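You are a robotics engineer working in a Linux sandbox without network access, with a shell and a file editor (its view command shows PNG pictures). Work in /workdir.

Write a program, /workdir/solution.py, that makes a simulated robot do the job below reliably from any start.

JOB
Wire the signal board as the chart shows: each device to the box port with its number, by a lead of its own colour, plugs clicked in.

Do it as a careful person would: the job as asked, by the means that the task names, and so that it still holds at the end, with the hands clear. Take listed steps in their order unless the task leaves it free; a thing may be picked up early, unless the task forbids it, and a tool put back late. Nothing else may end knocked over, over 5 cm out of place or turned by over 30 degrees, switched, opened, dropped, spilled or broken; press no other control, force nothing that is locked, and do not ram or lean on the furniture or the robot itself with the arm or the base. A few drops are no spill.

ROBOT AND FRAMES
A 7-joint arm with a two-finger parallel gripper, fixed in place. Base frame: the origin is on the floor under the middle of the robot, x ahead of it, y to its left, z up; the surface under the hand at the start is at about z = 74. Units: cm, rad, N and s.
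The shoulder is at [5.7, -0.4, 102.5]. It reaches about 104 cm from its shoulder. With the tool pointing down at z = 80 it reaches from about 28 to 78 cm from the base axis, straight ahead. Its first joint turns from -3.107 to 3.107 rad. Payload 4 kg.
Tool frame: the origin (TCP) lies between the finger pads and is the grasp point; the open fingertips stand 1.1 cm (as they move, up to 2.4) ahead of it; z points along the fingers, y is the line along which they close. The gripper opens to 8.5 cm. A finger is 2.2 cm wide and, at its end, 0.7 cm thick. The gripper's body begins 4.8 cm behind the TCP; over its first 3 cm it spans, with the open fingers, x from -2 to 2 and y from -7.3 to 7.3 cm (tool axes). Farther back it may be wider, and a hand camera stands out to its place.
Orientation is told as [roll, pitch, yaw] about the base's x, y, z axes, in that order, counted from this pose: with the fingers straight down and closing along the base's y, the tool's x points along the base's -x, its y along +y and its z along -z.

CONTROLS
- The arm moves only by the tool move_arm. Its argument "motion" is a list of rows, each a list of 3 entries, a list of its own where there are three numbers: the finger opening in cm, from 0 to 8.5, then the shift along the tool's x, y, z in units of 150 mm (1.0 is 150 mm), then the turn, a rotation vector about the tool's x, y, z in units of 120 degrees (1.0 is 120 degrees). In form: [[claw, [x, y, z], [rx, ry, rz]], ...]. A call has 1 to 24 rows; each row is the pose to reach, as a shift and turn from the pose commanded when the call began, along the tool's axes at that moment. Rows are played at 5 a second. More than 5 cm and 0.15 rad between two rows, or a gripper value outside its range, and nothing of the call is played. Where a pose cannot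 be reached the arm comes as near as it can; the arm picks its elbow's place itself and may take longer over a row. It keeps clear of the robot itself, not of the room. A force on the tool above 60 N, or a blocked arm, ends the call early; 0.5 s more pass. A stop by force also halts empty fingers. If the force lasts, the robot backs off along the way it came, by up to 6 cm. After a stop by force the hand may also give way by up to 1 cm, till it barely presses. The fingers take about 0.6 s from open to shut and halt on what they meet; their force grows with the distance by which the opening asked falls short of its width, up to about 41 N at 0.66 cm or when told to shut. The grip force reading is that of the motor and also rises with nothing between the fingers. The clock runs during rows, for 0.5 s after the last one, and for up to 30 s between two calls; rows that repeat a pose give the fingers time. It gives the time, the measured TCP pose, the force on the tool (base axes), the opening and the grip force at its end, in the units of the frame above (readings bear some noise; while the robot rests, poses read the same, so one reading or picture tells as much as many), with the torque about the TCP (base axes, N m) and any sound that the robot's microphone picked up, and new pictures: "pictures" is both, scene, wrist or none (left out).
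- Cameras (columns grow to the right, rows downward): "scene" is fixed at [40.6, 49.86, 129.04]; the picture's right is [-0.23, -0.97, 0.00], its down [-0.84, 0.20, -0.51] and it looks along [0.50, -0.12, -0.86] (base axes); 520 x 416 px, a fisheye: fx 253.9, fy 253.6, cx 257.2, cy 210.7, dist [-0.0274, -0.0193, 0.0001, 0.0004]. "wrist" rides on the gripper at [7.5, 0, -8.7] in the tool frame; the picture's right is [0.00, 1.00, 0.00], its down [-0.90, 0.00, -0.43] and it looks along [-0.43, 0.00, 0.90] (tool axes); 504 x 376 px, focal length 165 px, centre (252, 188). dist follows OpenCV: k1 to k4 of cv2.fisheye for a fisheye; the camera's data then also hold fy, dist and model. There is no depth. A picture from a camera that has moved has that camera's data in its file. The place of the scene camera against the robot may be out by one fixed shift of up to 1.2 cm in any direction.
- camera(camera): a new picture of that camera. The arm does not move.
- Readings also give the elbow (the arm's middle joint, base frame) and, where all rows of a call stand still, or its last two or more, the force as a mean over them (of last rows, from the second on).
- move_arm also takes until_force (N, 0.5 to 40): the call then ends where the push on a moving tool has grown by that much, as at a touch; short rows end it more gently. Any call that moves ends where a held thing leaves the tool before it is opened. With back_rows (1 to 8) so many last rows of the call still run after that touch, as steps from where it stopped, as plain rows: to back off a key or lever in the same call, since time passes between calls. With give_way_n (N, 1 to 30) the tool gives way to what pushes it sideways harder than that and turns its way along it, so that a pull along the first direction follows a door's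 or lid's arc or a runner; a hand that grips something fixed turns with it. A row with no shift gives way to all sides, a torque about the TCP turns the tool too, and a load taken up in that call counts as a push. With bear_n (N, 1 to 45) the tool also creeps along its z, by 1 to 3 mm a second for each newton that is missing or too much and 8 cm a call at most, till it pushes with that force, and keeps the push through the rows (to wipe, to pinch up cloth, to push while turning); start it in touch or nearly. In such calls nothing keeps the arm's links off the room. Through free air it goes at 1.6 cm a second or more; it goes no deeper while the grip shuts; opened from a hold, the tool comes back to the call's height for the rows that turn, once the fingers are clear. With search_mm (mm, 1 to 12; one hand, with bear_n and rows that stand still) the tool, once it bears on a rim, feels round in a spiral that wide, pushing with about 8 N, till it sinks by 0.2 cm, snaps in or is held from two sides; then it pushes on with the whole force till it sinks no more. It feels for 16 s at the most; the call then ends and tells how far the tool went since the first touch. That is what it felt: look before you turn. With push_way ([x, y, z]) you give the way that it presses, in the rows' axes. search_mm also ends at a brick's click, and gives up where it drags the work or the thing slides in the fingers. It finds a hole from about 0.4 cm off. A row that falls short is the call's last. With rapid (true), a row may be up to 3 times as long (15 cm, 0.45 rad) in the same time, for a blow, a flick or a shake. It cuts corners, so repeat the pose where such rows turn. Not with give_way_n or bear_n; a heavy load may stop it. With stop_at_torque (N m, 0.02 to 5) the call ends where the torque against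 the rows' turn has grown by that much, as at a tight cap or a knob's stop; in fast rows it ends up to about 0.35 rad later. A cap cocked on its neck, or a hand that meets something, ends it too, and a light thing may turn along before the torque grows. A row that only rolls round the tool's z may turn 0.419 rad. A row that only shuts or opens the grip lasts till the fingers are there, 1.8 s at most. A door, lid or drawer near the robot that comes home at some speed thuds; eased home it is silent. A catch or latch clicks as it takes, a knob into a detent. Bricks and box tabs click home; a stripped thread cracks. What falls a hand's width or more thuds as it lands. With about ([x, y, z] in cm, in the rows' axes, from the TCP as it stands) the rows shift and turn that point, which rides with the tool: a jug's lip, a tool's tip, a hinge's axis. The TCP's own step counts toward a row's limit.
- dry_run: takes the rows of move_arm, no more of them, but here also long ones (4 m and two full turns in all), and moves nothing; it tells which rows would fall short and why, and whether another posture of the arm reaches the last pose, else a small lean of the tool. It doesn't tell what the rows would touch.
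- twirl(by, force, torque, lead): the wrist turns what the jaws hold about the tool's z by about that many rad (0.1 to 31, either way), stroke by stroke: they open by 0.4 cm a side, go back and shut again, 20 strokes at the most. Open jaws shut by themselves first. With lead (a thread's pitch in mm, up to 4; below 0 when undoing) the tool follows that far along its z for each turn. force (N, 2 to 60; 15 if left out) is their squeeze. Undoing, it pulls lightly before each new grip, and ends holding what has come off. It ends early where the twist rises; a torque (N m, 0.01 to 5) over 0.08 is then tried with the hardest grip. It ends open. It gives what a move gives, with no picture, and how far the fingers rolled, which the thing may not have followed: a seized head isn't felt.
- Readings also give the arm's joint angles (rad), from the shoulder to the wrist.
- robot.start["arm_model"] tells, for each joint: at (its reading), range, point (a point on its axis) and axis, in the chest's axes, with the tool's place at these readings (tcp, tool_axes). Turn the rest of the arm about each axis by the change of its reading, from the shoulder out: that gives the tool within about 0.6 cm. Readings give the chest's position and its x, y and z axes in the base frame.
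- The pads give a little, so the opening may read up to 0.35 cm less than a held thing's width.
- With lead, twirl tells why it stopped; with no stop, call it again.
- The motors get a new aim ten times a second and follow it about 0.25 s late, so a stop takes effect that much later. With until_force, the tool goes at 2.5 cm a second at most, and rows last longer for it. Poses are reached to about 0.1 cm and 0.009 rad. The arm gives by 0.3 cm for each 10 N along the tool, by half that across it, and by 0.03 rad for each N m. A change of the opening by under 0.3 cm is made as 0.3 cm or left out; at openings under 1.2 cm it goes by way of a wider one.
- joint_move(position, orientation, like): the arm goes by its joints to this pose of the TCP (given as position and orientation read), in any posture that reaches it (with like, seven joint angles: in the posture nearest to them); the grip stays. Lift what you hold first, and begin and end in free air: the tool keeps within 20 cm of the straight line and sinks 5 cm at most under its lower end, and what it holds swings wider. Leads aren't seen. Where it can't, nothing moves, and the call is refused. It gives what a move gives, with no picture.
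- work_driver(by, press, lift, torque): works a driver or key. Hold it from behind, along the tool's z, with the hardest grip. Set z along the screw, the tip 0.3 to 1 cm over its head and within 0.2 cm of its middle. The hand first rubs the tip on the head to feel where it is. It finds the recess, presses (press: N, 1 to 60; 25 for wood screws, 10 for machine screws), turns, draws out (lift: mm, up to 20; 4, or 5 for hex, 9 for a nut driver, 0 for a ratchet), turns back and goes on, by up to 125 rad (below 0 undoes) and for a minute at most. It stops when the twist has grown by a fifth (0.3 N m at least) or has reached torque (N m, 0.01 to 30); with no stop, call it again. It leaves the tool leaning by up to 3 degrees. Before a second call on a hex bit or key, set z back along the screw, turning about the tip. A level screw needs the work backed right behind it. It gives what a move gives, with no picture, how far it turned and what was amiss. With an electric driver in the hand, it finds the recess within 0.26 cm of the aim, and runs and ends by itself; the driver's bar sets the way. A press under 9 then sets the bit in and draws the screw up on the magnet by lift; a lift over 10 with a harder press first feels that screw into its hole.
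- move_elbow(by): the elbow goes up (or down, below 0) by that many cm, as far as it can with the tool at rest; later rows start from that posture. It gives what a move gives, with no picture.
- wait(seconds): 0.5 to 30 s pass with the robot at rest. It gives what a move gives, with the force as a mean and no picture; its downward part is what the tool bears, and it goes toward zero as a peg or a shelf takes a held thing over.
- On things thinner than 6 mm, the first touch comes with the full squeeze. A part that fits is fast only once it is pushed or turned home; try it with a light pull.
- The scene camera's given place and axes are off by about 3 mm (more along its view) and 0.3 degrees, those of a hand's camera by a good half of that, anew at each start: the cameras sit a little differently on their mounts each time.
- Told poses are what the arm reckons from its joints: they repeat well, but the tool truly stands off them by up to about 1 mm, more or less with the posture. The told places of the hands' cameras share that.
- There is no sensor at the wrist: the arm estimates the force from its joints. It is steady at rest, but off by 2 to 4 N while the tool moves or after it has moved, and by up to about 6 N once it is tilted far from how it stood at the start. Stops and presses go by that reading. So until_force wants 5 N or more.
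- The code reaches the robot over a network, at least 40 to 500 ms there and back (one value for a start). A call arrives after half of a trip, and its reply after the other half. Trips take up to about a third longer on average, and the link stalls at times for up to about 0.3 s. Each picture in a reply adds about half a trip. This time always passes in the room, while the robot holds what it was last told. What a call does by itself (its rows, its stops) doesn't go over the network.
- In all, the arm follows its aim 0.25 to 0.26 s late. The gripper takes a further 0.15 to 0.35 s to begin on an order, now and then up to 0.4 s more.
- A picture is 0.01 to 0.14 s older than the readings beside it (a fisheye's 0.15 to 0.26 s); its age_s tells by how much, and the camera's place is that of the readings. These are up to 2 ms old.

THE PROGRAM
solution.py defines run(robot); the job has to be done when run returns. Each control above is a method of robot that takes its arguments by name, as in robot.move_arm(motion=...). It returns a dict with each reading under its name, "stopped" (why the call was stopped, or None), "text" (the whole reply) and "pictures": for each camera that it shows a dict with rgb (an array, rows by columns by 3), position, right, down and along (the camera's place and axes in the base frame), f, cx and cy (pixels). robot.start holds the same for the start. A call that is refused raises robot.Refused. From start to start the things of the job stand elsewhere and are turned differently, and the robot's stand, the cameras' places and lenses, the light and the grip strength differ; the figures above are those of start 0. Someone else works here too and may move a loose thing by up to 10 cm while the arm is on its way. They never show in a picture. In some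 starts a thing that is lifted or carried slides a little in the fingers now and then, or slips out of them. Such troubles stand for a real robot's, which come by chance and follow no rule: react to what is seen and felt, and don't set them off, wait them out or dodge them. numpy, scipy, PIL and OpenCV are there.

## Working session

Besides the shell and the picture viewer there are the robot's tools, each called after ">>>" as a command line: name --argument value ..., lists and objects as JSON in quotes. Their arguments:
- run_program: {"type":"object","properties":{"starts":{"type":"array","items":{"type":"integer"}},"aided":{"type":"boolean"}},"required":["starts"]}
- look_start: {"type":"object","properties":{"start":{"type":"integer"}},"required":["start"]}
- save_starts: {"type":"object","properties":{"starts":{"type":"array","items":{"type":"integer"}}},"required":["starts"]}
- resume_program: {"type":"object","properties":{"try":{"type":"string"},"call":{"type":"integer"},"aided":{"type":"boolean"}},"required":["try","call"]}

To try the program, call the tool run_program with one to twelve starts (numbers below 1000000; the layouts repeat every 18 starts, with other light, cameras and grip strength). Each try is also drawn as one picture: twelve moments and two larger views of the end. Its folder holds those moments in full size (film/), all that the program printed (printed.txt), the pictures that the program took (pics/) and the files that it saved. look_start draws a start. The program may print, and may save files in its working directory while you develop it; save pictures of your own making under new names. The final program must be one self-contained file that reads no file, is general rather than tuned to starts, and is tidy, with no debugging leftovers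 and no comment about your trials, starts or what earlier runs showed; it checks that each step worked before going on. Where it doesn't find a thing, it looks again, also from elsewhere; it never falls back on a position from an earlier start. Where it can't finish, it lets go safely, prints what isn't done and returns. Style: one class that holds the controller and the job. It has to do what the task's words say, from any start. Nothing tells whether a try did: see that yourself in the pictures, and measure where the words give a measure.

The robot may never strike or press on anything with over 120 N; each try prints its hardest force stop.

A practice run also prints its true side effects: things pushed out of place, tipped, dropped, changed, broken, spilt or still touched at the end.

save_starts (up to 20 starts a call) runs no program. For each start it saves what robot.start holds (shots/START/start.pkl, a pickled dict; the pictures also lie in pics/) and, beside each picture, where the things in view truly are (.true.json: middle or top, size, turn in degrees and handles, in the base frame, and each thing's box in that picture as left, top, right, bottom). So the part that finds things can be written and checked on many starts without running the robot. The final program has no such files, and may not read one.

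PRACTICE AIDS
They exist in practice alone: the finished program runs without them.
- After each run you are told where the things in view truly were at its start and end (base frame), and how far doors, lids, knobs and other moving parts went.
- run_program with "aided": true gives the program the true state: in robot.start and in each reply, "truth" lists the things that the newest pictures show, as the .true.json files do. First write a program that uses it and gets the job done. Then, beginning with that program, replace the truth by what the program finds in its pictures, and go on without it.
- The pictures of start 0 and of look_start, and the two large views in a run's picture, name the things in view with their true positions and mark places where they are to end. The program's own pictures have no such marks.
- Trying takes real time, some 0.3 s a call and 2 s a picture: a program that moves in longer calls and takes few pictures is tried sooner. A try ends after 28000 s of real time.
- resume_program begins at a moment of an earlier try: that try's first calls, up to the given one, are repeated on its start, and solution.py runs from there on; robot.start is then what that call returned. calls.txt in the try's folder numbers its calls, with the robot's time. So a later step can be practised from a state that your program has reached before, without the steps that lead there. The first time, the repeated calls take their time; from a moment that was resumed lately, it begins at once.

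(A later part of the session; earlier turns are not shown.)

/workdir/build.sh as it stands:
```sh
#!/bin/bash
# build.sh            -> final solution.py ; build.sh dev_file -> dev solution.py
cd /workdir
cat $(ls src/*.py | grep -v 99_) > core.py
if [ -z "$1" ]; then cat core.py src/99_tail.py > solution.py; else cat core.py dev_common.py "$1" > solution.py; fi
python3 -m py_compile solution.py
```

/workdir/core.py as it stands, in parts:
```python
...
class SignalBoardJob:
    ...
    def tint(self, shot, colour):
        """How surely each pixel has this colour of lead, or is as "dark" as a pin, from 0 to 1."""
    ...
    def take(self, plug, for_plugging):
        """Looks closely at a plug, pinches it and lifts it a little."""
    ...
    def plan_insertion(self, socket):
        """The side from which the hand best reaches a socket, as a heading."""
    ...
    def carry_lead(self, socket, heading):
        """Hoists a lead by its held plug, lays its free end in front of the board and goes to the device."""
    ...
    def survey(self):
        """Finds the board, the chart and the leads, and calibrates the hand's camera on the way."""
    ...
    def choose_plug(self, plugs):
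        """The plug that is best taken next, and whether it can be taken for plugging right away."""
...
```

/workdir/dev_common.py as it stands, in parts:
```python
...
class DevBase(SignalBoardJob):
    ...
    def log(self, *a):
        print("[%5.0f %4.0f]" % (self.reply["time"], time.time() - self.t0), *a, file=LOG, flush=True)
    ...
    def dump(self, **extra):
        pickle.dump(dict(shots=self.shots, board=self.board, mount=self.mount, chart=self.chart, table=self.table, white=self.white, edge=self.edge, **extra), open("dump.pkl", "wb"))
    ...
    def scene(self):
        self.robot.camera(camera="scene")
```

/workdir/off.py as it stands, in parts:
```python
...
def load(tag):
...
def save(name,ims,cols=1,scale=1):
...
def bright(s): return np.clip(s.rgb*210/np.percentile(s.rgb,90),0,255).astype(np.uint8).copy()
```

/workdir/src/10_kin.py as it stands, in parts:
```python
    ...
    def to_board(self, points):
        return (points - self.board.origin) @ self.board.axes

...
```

```bash
cd /workdir; for d in runs/012_*; do echo $d; cut -c1-260 $d/log.txt; done
```

```text
runs/012_start0
[    9    3] swing True [-0.67  0.26  0.11  1.54 -0.03  1.35 -2.36] -> [-0.52  0.07 -0.08  1.77 -0.09  1.13  0.47] want [-0.45  0.06 -0.    1.77 -0.09  1.13  0.48] 8.9s
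[   47   27] survey [51.18  6.9  78.15] 17
[   47   27] chosen blue [-12.84  25.87  -3.2 ] -110.0 True #9
[   56   31] measured [38.32 32.66  0.69] [-108.83   -1.11] 0.99 #11
[   65   34] grip 1.55 40.9 [-0.66 -0.05  1.69] [ 0.67 -0.    0.74] [-0.09 -0.14 -0.18] #11
[   66   35] insertion ('device', 1) -105.0 1.61 #11
[   72   42] hold [ 0.    0.06  0.69 -0.03 -0.04] 0.93 #12
[   82   49] pecks -0.21 [np.float64(-0.33)] (np.float64(0.0), np.float64(0.0)) [-0.06  0.02] None push -1.12 snap None #12
[   93   55] free end [-2.74 13.45 -3.2 ] -90.0 True #14
[  100   59] measured [48.55 32.77  1.06] [-89.08 -11.65] 0.74 #16
[  107   64] grip 1.55 40.9 [-0.69 -0.09  1.93] [ 0.61 -0.    0.79] [-0.08  0.04  0.01] #16
[  108   66] insertion ('port', 0) -90.0 0.35 #16
[  112   70] hold [-0.14  0.02  0.15 -0.38 -0.3 ] 0.96 #17
[  143   98] pecks -0.09 [np.float64(-0.06), np.float64(-0.03), np.float64(-0.03), np.float64(-0.16), np.float64(-0.07), np.float64(-0.06), np.float64(-0.07), np.float64(-0.32)] (np.float64(-0.36), np.float64(-0.21)) [-0.51 -0.16] None push -0.61 None None #17
[  143   98] Traceback (most recent call last):
  File "solution.py", line 1286, in run
    j.plug_port(w)
    ~~~~~~~~~~~^^^
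  File "solution.py", line 1237, in plug_port
    self.insert(wire.port, heading)
    ~~~~~~~~~~~^^^^^^^^^^^^^^^^^^^^
  File "solution.py", line 1139, in insert
    raise Trouble("the plug did not click in")
<run_path>.Trouble: the plug did not click in

runs/012_start1
[    9    3] swing True [ 0.47  0.45 -0.24  1.33  0.1   1.37  2.44] -> [ 0.49  0.06  0.05  1.77  0.09  1.13 -0.47] want [ 0.44  0.06  0.    1.77  0.09  1.13 -0.47] 9.1s
[   46   25] survey [51.19 16.97 78.09] 18
[   46   26] chosen blue [-13.5   26.03  -3.2 ] -90.0 False #9
[   54   30] measured [37.77 43.06  0.64] [-92.67   1.48] 0.81 #11
[   60   33] grip 1.56 27.8 [-0.    0.02  1.79] [ 1. -0.  0.] [ 0.02 -0.    0.01] #11
[   68   40] set down [-11.9  15.   -3.2] -60.0 1.56 #11
[   72   43] chosen blue [-12.12  15.22  -3.2 ] -50.0 True #12
[   79   46] Traceback (most recent call last):
  File "solution.py", line 1285, in run
    j.plug_device(w)
    ~~~~~~~~~~~~~^^^
  File "solution.py", line 1211, in plug_device
    self.take(plug, direct)
    ~~~~~~~~~^^^^^^^^^^^^^^
  File "solution.py", line 961, in take
    raise Trouble("the plug is no longer where it was")
<run_path>.Trouble: the plug is no longer where it was
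```

View /workdir/runs/012_start0/film.png

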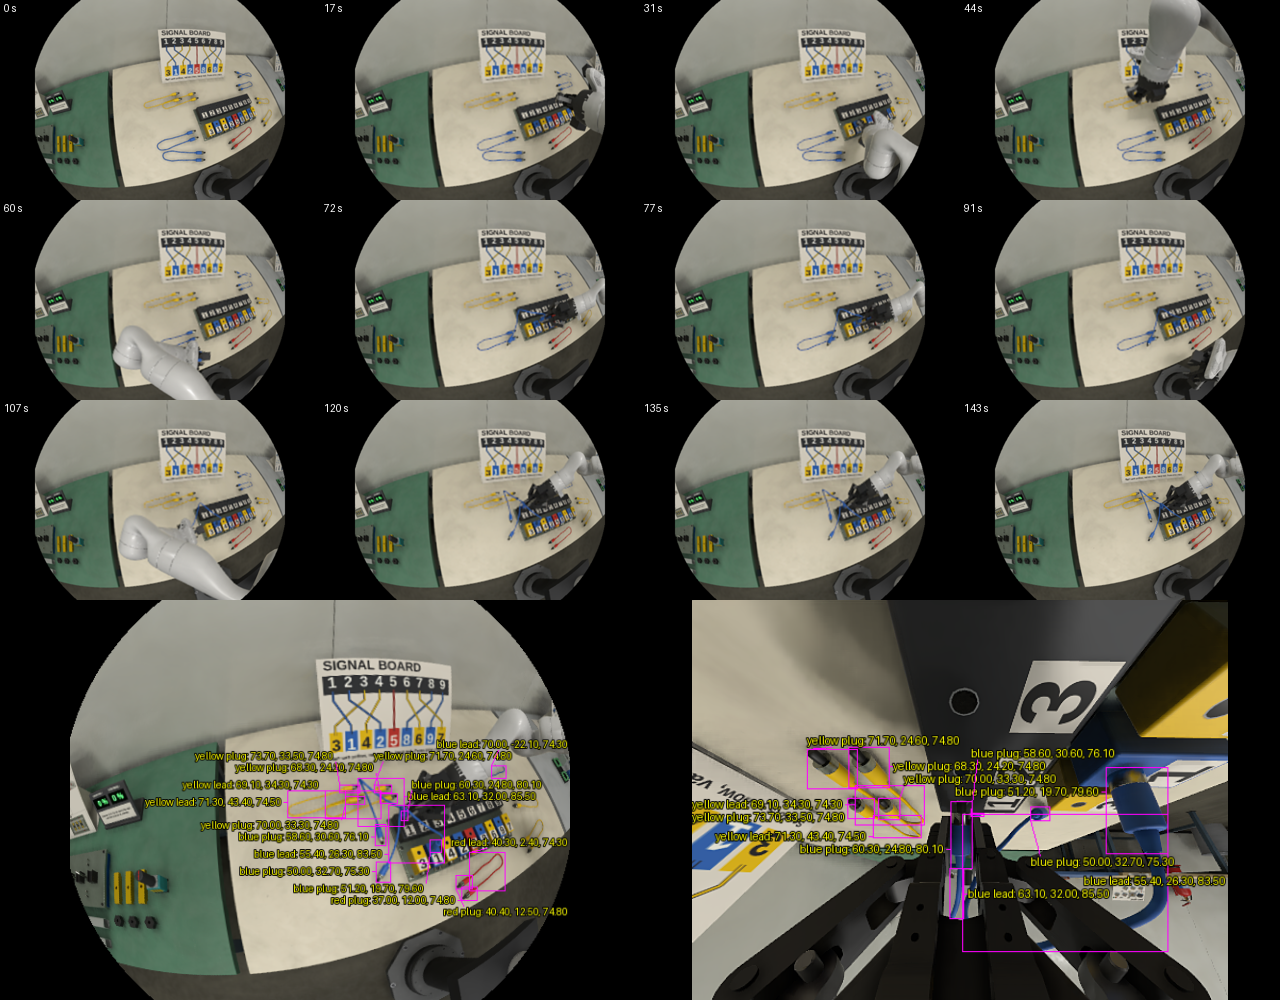

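```bash
cd /workdir; cat > shots.py <<'EOF'
from off import *
# shots.py run scale cols ids...
j,shots,D=load(sys.argv[1]); ims=[]
for k in sys.argv[4:]:
    im=bright(shots[int(k)])[:300].copy(); cv2.putText(im,k,(5,20),0,0.6,(255,0,255),2); ims.append(im)
save('s',ims,int(sys.argv[3]),float(sys.argv[2]))
EOF
python3 shots.py 012_start0 1.3 3 10 11 12 13 14 15 16 17
```

```text
(no output)
```

View /workdir/v/s.png

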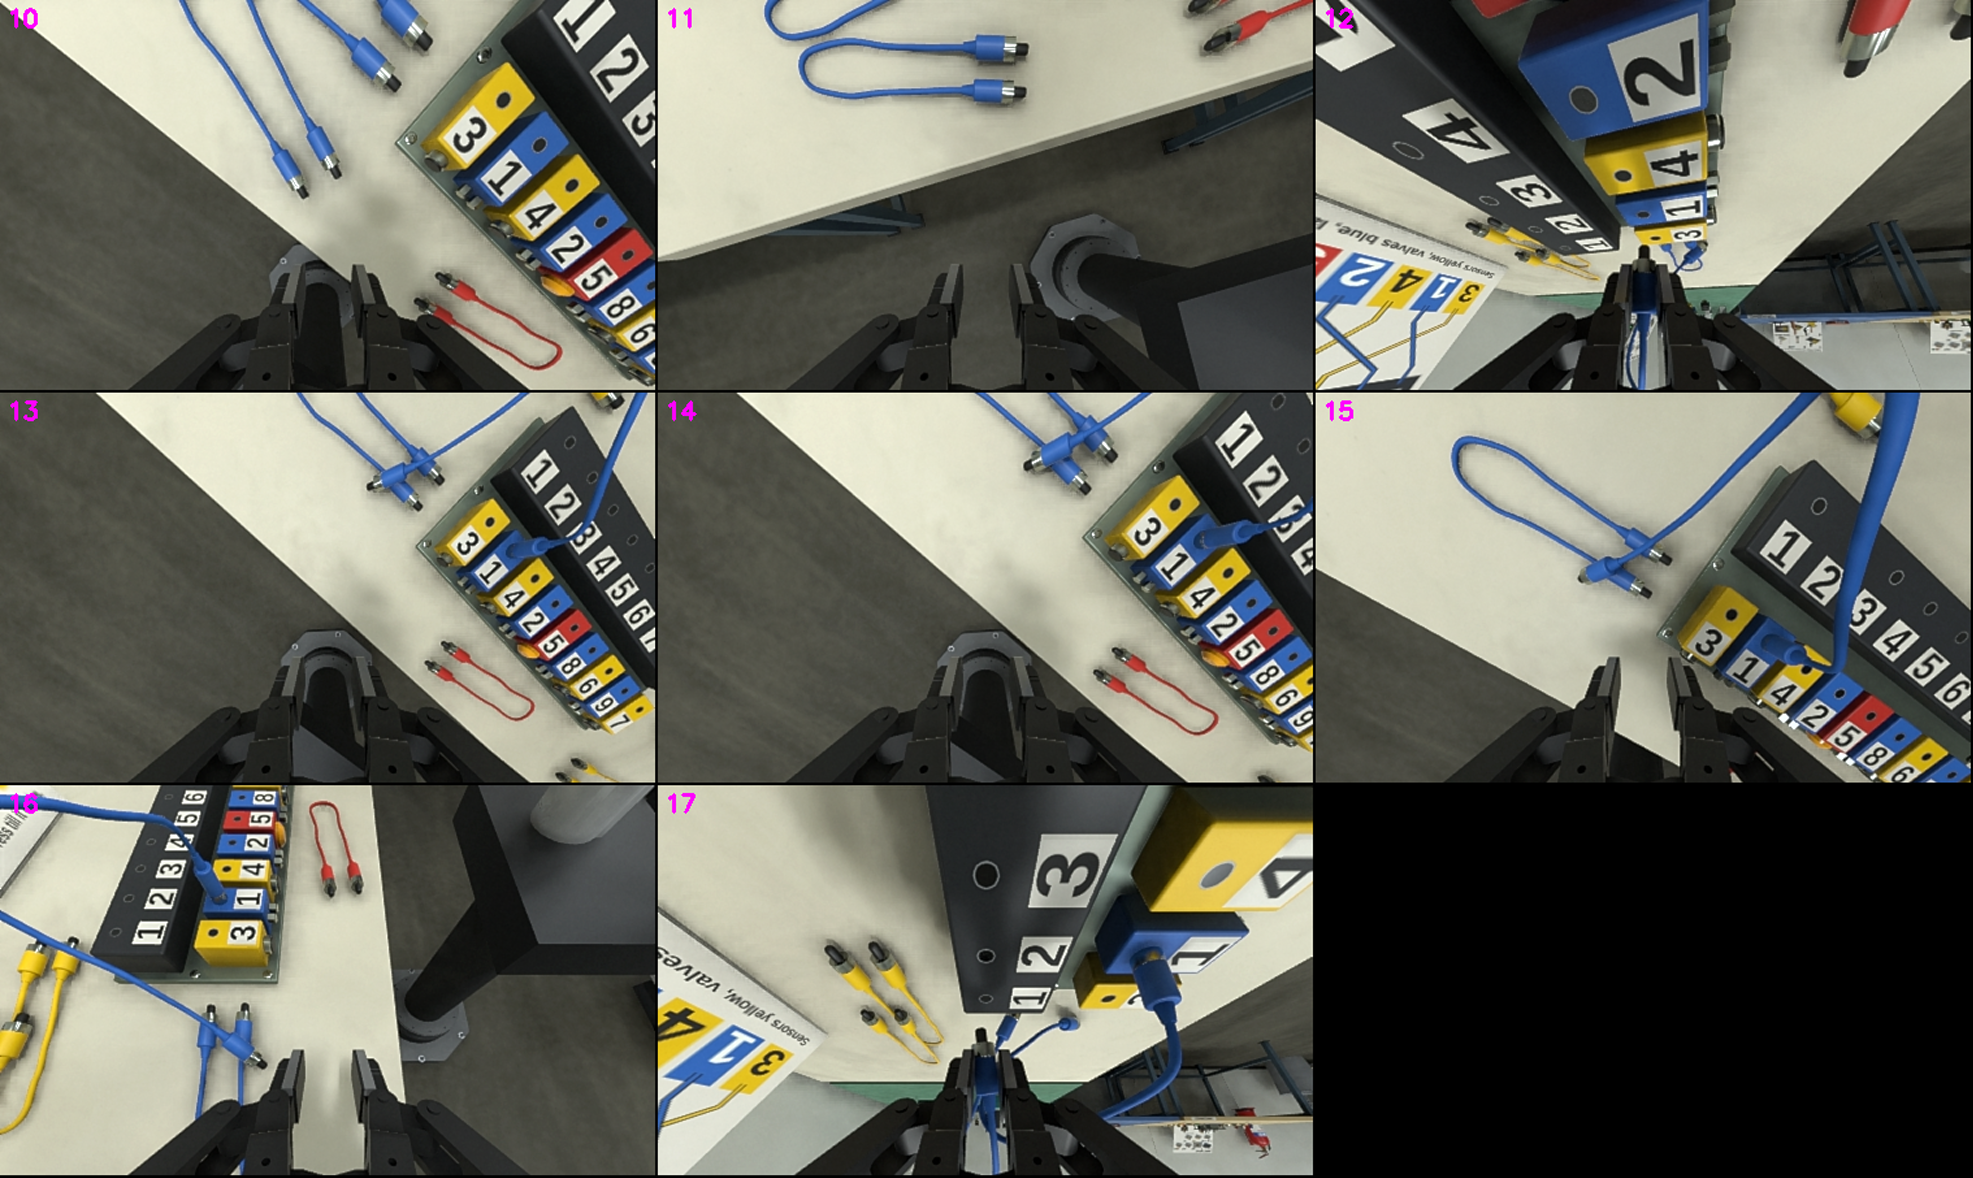

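```bash
cd /workdir; sed -n 30,52p runs/012_start0/calls.txt | cut -c1-200; cat > d_b.py <<'EOF'
class Dev(DevBase):
    slow = False
    def play_stations(self, chain, rest=0, step=4.5, **o):
        if not self.slow: return super().play_stations(chain, rest, step, **o)
        for a, b in zip(chain[:-1], chain[1:]):
            super().play_stations([a, b], 3, step)
            r = self.robot.camera(camera="scene")
            T = [(t["name"][:9], self.to_board(np.array(t.get("centre", t.get("middle")))).round(1).tolist()) for t in r["truth"] if "blue" in t["name"]]
            self.log(self.to_board(self.position), np.degrees(b[3:]), T)
        return True
def run(robot):
    j = Dev(robot)
    try:
        j.survey(); j.log("survey", j.board.origin, len(j.loose))
        w = j.wires[0]
        plug, direct = j.choose_plug([p for p in j.loose if p.colour == w.colour])
        j.take(plug, direct)
        h = j.plan_insertion(w.device)
        j.slow = True
        j.carry_lead(w.device, h)
    except Exception:
        j.log(traceback.format_exc())
    j.dump()
EOF
./build.sh d_b.py; python3 -c "
import json;print(json.load(open('/workdir/shots/0/pics/000_scene.true.json')))" | cut -c1-600
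```

```text
30 65.2 s move_arm
31 66.2 s move_arm
32 72.3 s move_arm
33 72.5 s camera
34 74.0 s move_arm
35 76.4 s move_arm
36 77.4 s move_arm
37 79.7 s move_arm
38 82.1 s move_arm
39 84.2 s move_arm
40 85.9 s move_arm
41 91.2 s move_arm
42 91.3 s camera
43 93.1 s move_arm
44 93.2 s camera
45 95.6 s move_arm
46 95.7 s camera
47 100.5 s move_arm
48 100.6 s camera
49 102.6 s move_arm
50 103.6 s move_arm
51 105.2 s move_arm
52 107.0 s move_arm
{'time_s': 0.0, 'things': [{'name': 'yellow lead', 'centre': [69.1, 34.3, 74.3], 'corners': [[68.1, 26.8, 74.7], [71.5, 27.1, 74.7], [69.6, 40.9, 74.2], [66.9, 40.4, 74.2]], 'top_z': 74.7, 'box': [265, 197, 323, 227]}, {'name': 'yellow plug', 'centre': [68.3, 24.2, 74.8], 'size': [1.6, 1.6, 5.3], 'yaw': 111.0, 'tilt': 90, 'foot_top_z': [74.0, 75.6], 'box': [322, 201, 340, 211]}, {'name': 'yellow plug', 'centre': [71.7, 24.6, 74.8], 'size': [1.6, 1.6, 5.3], 'yaw': 153.0, 'tilt': 90, 'foot_top_z': [74.0, 75.6], 'box': [316, 192, 334, 200]}, {'name': 'blue lead', 'centre': [43.0, 41.1, 74.3], 'co
```

>>> run_program --starts '[0]' --aided true

```text
start 0: the program ran to its end; ended at 81 s after 47 calls; force stops 0; side effects: sb blue1 lead a is still touched; picture: runs/013_start0/film.png
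truly, at the start (base frame, cm): yellow lead middle [69.1, 34.3, 74.3]; yellow plug middle [68.3, 24.2, 74.8], turned 111.0 degrees; yellow plug middle [71.7, 24.6, 74.8], turned 153.0 degrees; blue lead middle [43.0, 41.1, 74.3]; blue plug middle [38.2, 32.3, 74.8], turned 28.0 degrees; blue plug middle [41.4, 31.2, 74.8], turned 133.0 degrees; yellow lead middle [71.3, 43.4, 74.5]; yellow plug middle [70.0, 33.3, 74.8], turned -7.0 degrees; yellow plug middle [73.7, 33.5, 74.8], turned 5.0 degrees; blue lead middle [49.6, 42.2, 74.3]; blue plug middle [48.5, 32.2, 74.8], turned 50.0 degrees; blue plug middle [51.8, 32.4, 74.8], turned 155.0 degrees; red lead middle [40.3, 2.4, 74.3]; red plug middle [37.0, 12.0, 74.8], turned -144.0 degrees; red plug middle [40.4, 12.5, 74.8], turned -17.0 degrees; blue lead middle [70.0, -22.1, 74.3]
truly, at the end (base frame, cm): yellow lead middle [69.1, 34.3, 74.3]; yellow plug middle [68.3, 24.2, 74.8], turned 111.0 degrees; yellow plug middle [71.7, 24.6, 74.8], turned 153.0 degrees; blue lead middle [45.9, 27.3, 83.0]; blue plug middle [51.2, 19.6, 83.1], turned -103.0 degrees; blue plug middle [45.3, 40.1, 75.3], turned 135.0 degrees; yellow lead middle [71.3, 43.4, 74.5]; yellow plug middle [70.0, 33.3, 74.8], turned -7.0 degrees; yellow plug middle [73.7, 33.5, 74.8], turned 5.0 degrees; blue lead middle [49.6, 42.2, 74.3]; blue plug middle [48.5, 32.2, 74.8], turned 50.0 degrees; blue plug middle [51.8, 32.4, 74.8], turned 155.0 degrees; red lead middle [40.3, 2.4, 74.3]; red plug middle [37.0, 12.0, 74.8], turned -144.0 degrees; red plug middle [40.4, 12.5, 74.8], turned -17.0 degrees; blue lead middle [70.0, -22.1, 74.3]
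```

```bash
cd /workdir; cut -c1-330 runs/013_start0/log.txt; python3 - <<'EOF'
import glob,cv2,numpy as np
fs=sorted(glob.glob('/workdir/runs/013_start0/pics/*scene.png'))[1:]
ims=[cv2.resize(cv2.imread(f)[150:416,200:500],None,fx=1.7,fy=1.7,interpolation=cv2.INTER_CUBIC) for f in fs]
while len(ims)%4: ims.append(ims[0]*0)
cv2.imwrite('/workdir/v/s.png',np.vstack([np.hstack(ims[i:i+4]) for i in range(0,len(ims),4)]))
EOF
```

```text
[    9    3] swing True [-0.67  0.26  0.11  1.54 -0.03  1.35 -2.36] -> [-0.52  0.07 -0.08  1.77 -0.09  1.13  0.47] want [-0.45  0.06 -0.    1.77 -0.09  1.13  0.48] 8.9s
[   47   26] survey [51.18  6.92 78.16] 17
[   55   30] measured [38.31 32.67  0.73] [-109.04   -0.9 ] 0.97 #11
[   64   34] grip 1.55 40.9 [-0.62 -0.01  1.72] [0.66 0.   0.75] [-0.05 -0.1  -0.2 ] #11
[   65   35] insertion ('device', 1) -105.0 1.57 #11
[   66   38] [-12.69  26.61  11.78] [-109.23   24.      0.  ] [('blue lead', [-8.4, 34.6, 5.0]), ('blue plug', [-12.8, 26.2, 9.6]), ('blue plug', [-8.3, 25.2, -2.9]), ('blue lead', [-1.6, 35.3, -3.9]), ('blue lead', [28.0, -36.0, -3.5]), ('blue plug', [26.8, -26.3, -3.4]), ('blue plug', [30.8, -26.5, -3.3])]
[   69   40] [-12.66  26.66  28.81] [-109.23    0.      0.  ] [('blue lead', [-11.7, 37.0, 20.5]), ('blue plug', [-12.5, 27.2, 26.7]), ('blue plug', [-10.6, 40.3, 4.7]), ('blue lead', [-1.6, 35.3, -3.9]), ('blue plug', [-2.7, 25.3, -3.4]), ('blue plug', [0.6, 25.5, -3.4]), ('blue lead', [18.9, -29.0, -3.9])]
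[   70   42] [-11.92  26.63  28.79] [-105.    0.    0.] [('blue lead', [-10.5, 33.4, 18.8]), ('blue plug', [-11.8, 27.1, 26.6]), ('blue plug', [-9.1, 30.5, 3.0]), ('blue lead', [-1.6, 35.3, -3.9]), ('blue plug', [-2.7, 25.3, -3.4]), ('blue plug', [0.6, 25.5, -3.4]), ('blue lead', [18.9, -29.0, -3.9])]
[   72   44] [-13.    27.78  28.8 ] [-105.    0.    0.] [('blue lead', [-10.6, 36.2, 19.2]), ('blue plug', [-12.9, 28.3, 26.7]), ('blue plug', [-7.1, 36.6, 3.3]), ('blue lead', [-1.6, 35.3, -3.9]), ('blue plug', [-2.7, 25.3, -3.4]), ('blue plug', [0.6, 25.5, -3.4]), ('blue lead', [18.9, -29.0, -3.9])]
[   74   45] [-13.    27.74  22.76] [-105.    0.    0.] [('blue lead', [-11.1, 36.0, 13.8]), ('blue plug', [-12.8, 28.2, 20.6]), ('blue plug', [-8.2, 34.0, -1.6]), ('blue lead', [-1.6, 35.3, -3.9]), ('blue plug', [-2.7, 25.3, -3.4]), ('blue plug', [0.6, 25.5, -3.4]), ('blue lead', [18.9, -29.0, -3.9])]
[   76   48] [-11.99  17.53  12.85] [-105.    -20.79    0.  ] [('blue lead', [-9.8, 28.9, 11.8]), ('blue plug', [-11.7, 18.7, 11.0]), ('blue plug', [-8.2, 30.7, -1.5]), ('blue lead', [-1.6, 35.3, -3.9]), ('blue plug', [-2.7, 25.3, -3.4]), ('blue plug', [0.6, 25.5, -3.4]), ('blue lead', [18.9, -29.0, -3.9])]
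[   78   51] [-10.95  10.51   8.85] [-105.    -41.58    0.  ] [('blue lead', [-12.2, 21.4, 6.3]), ('blue plug', [-10.5, 12.3, 7.5]), ('blue plug', [-8.0, 32.9, -2.9]), ('blue lead', [-1.6, 35.3, -3.9]), ('blue plug', [-2.7, 25.3, -3.4]), ('blue plug', [0.6, 25.5, -3.4]), ('blue lead', [18.9, -29.0, -3.9])]
[   80   53] [-0.47 10.96  6.26] [-105.    -41.58    0.  ] [('blue lead', [-5.3, 20.4, 4.9]), ('blue plug', [0.0, 12.7, 4.9]), ('blue plug', [-5.9, 33.1, -2.9]), ('blue lead', [-1.6, 35.3, -3.9]), ('blue plug', [-2.7, 25.3, -3.4]), ('blue plug', [0.6, 25.5, -3.4]), ('blue lead', [18.9, -29.0, -3.9])]
```

View /workdir/v/s.png

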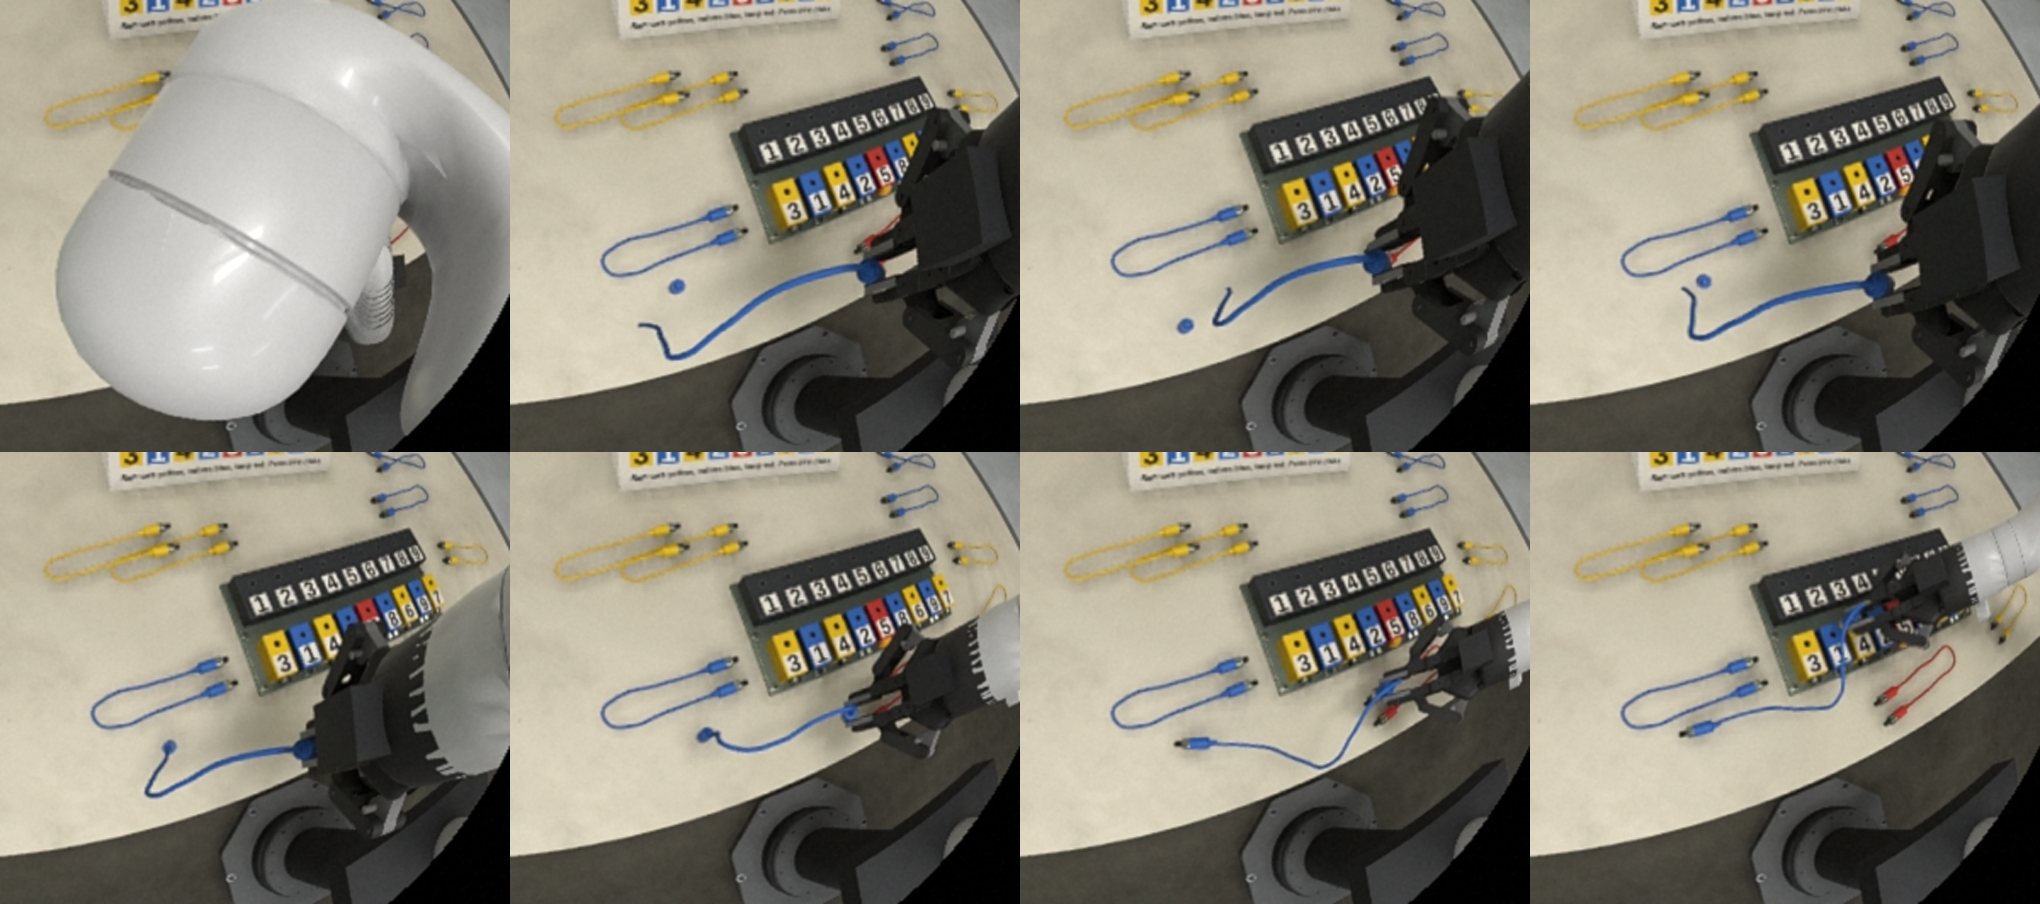

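```bash
cd /workdir; python3 - <<'EOF'
from off import *
j,shots,D=load('012_start1'); ims=[bright(s)[:300] for s in shots[12:15]]
j,shots,D=load('012_start0')
for k in (12,17): ims.append(cv2.resize(bright(shots[k])[170:270,168:336],None,fx=3,fy=3,interpolation=cv2.INTER_CUBIC))
ims.append(cv2.resize(j.tint(shots[12],'blue')[170:270,168:336]*255,None,fx=3,fy=3,interpolation=cv2.INTER_CUBIC))
save('s',ims,3,1.3)
EOF
```

```text
(no output)
```

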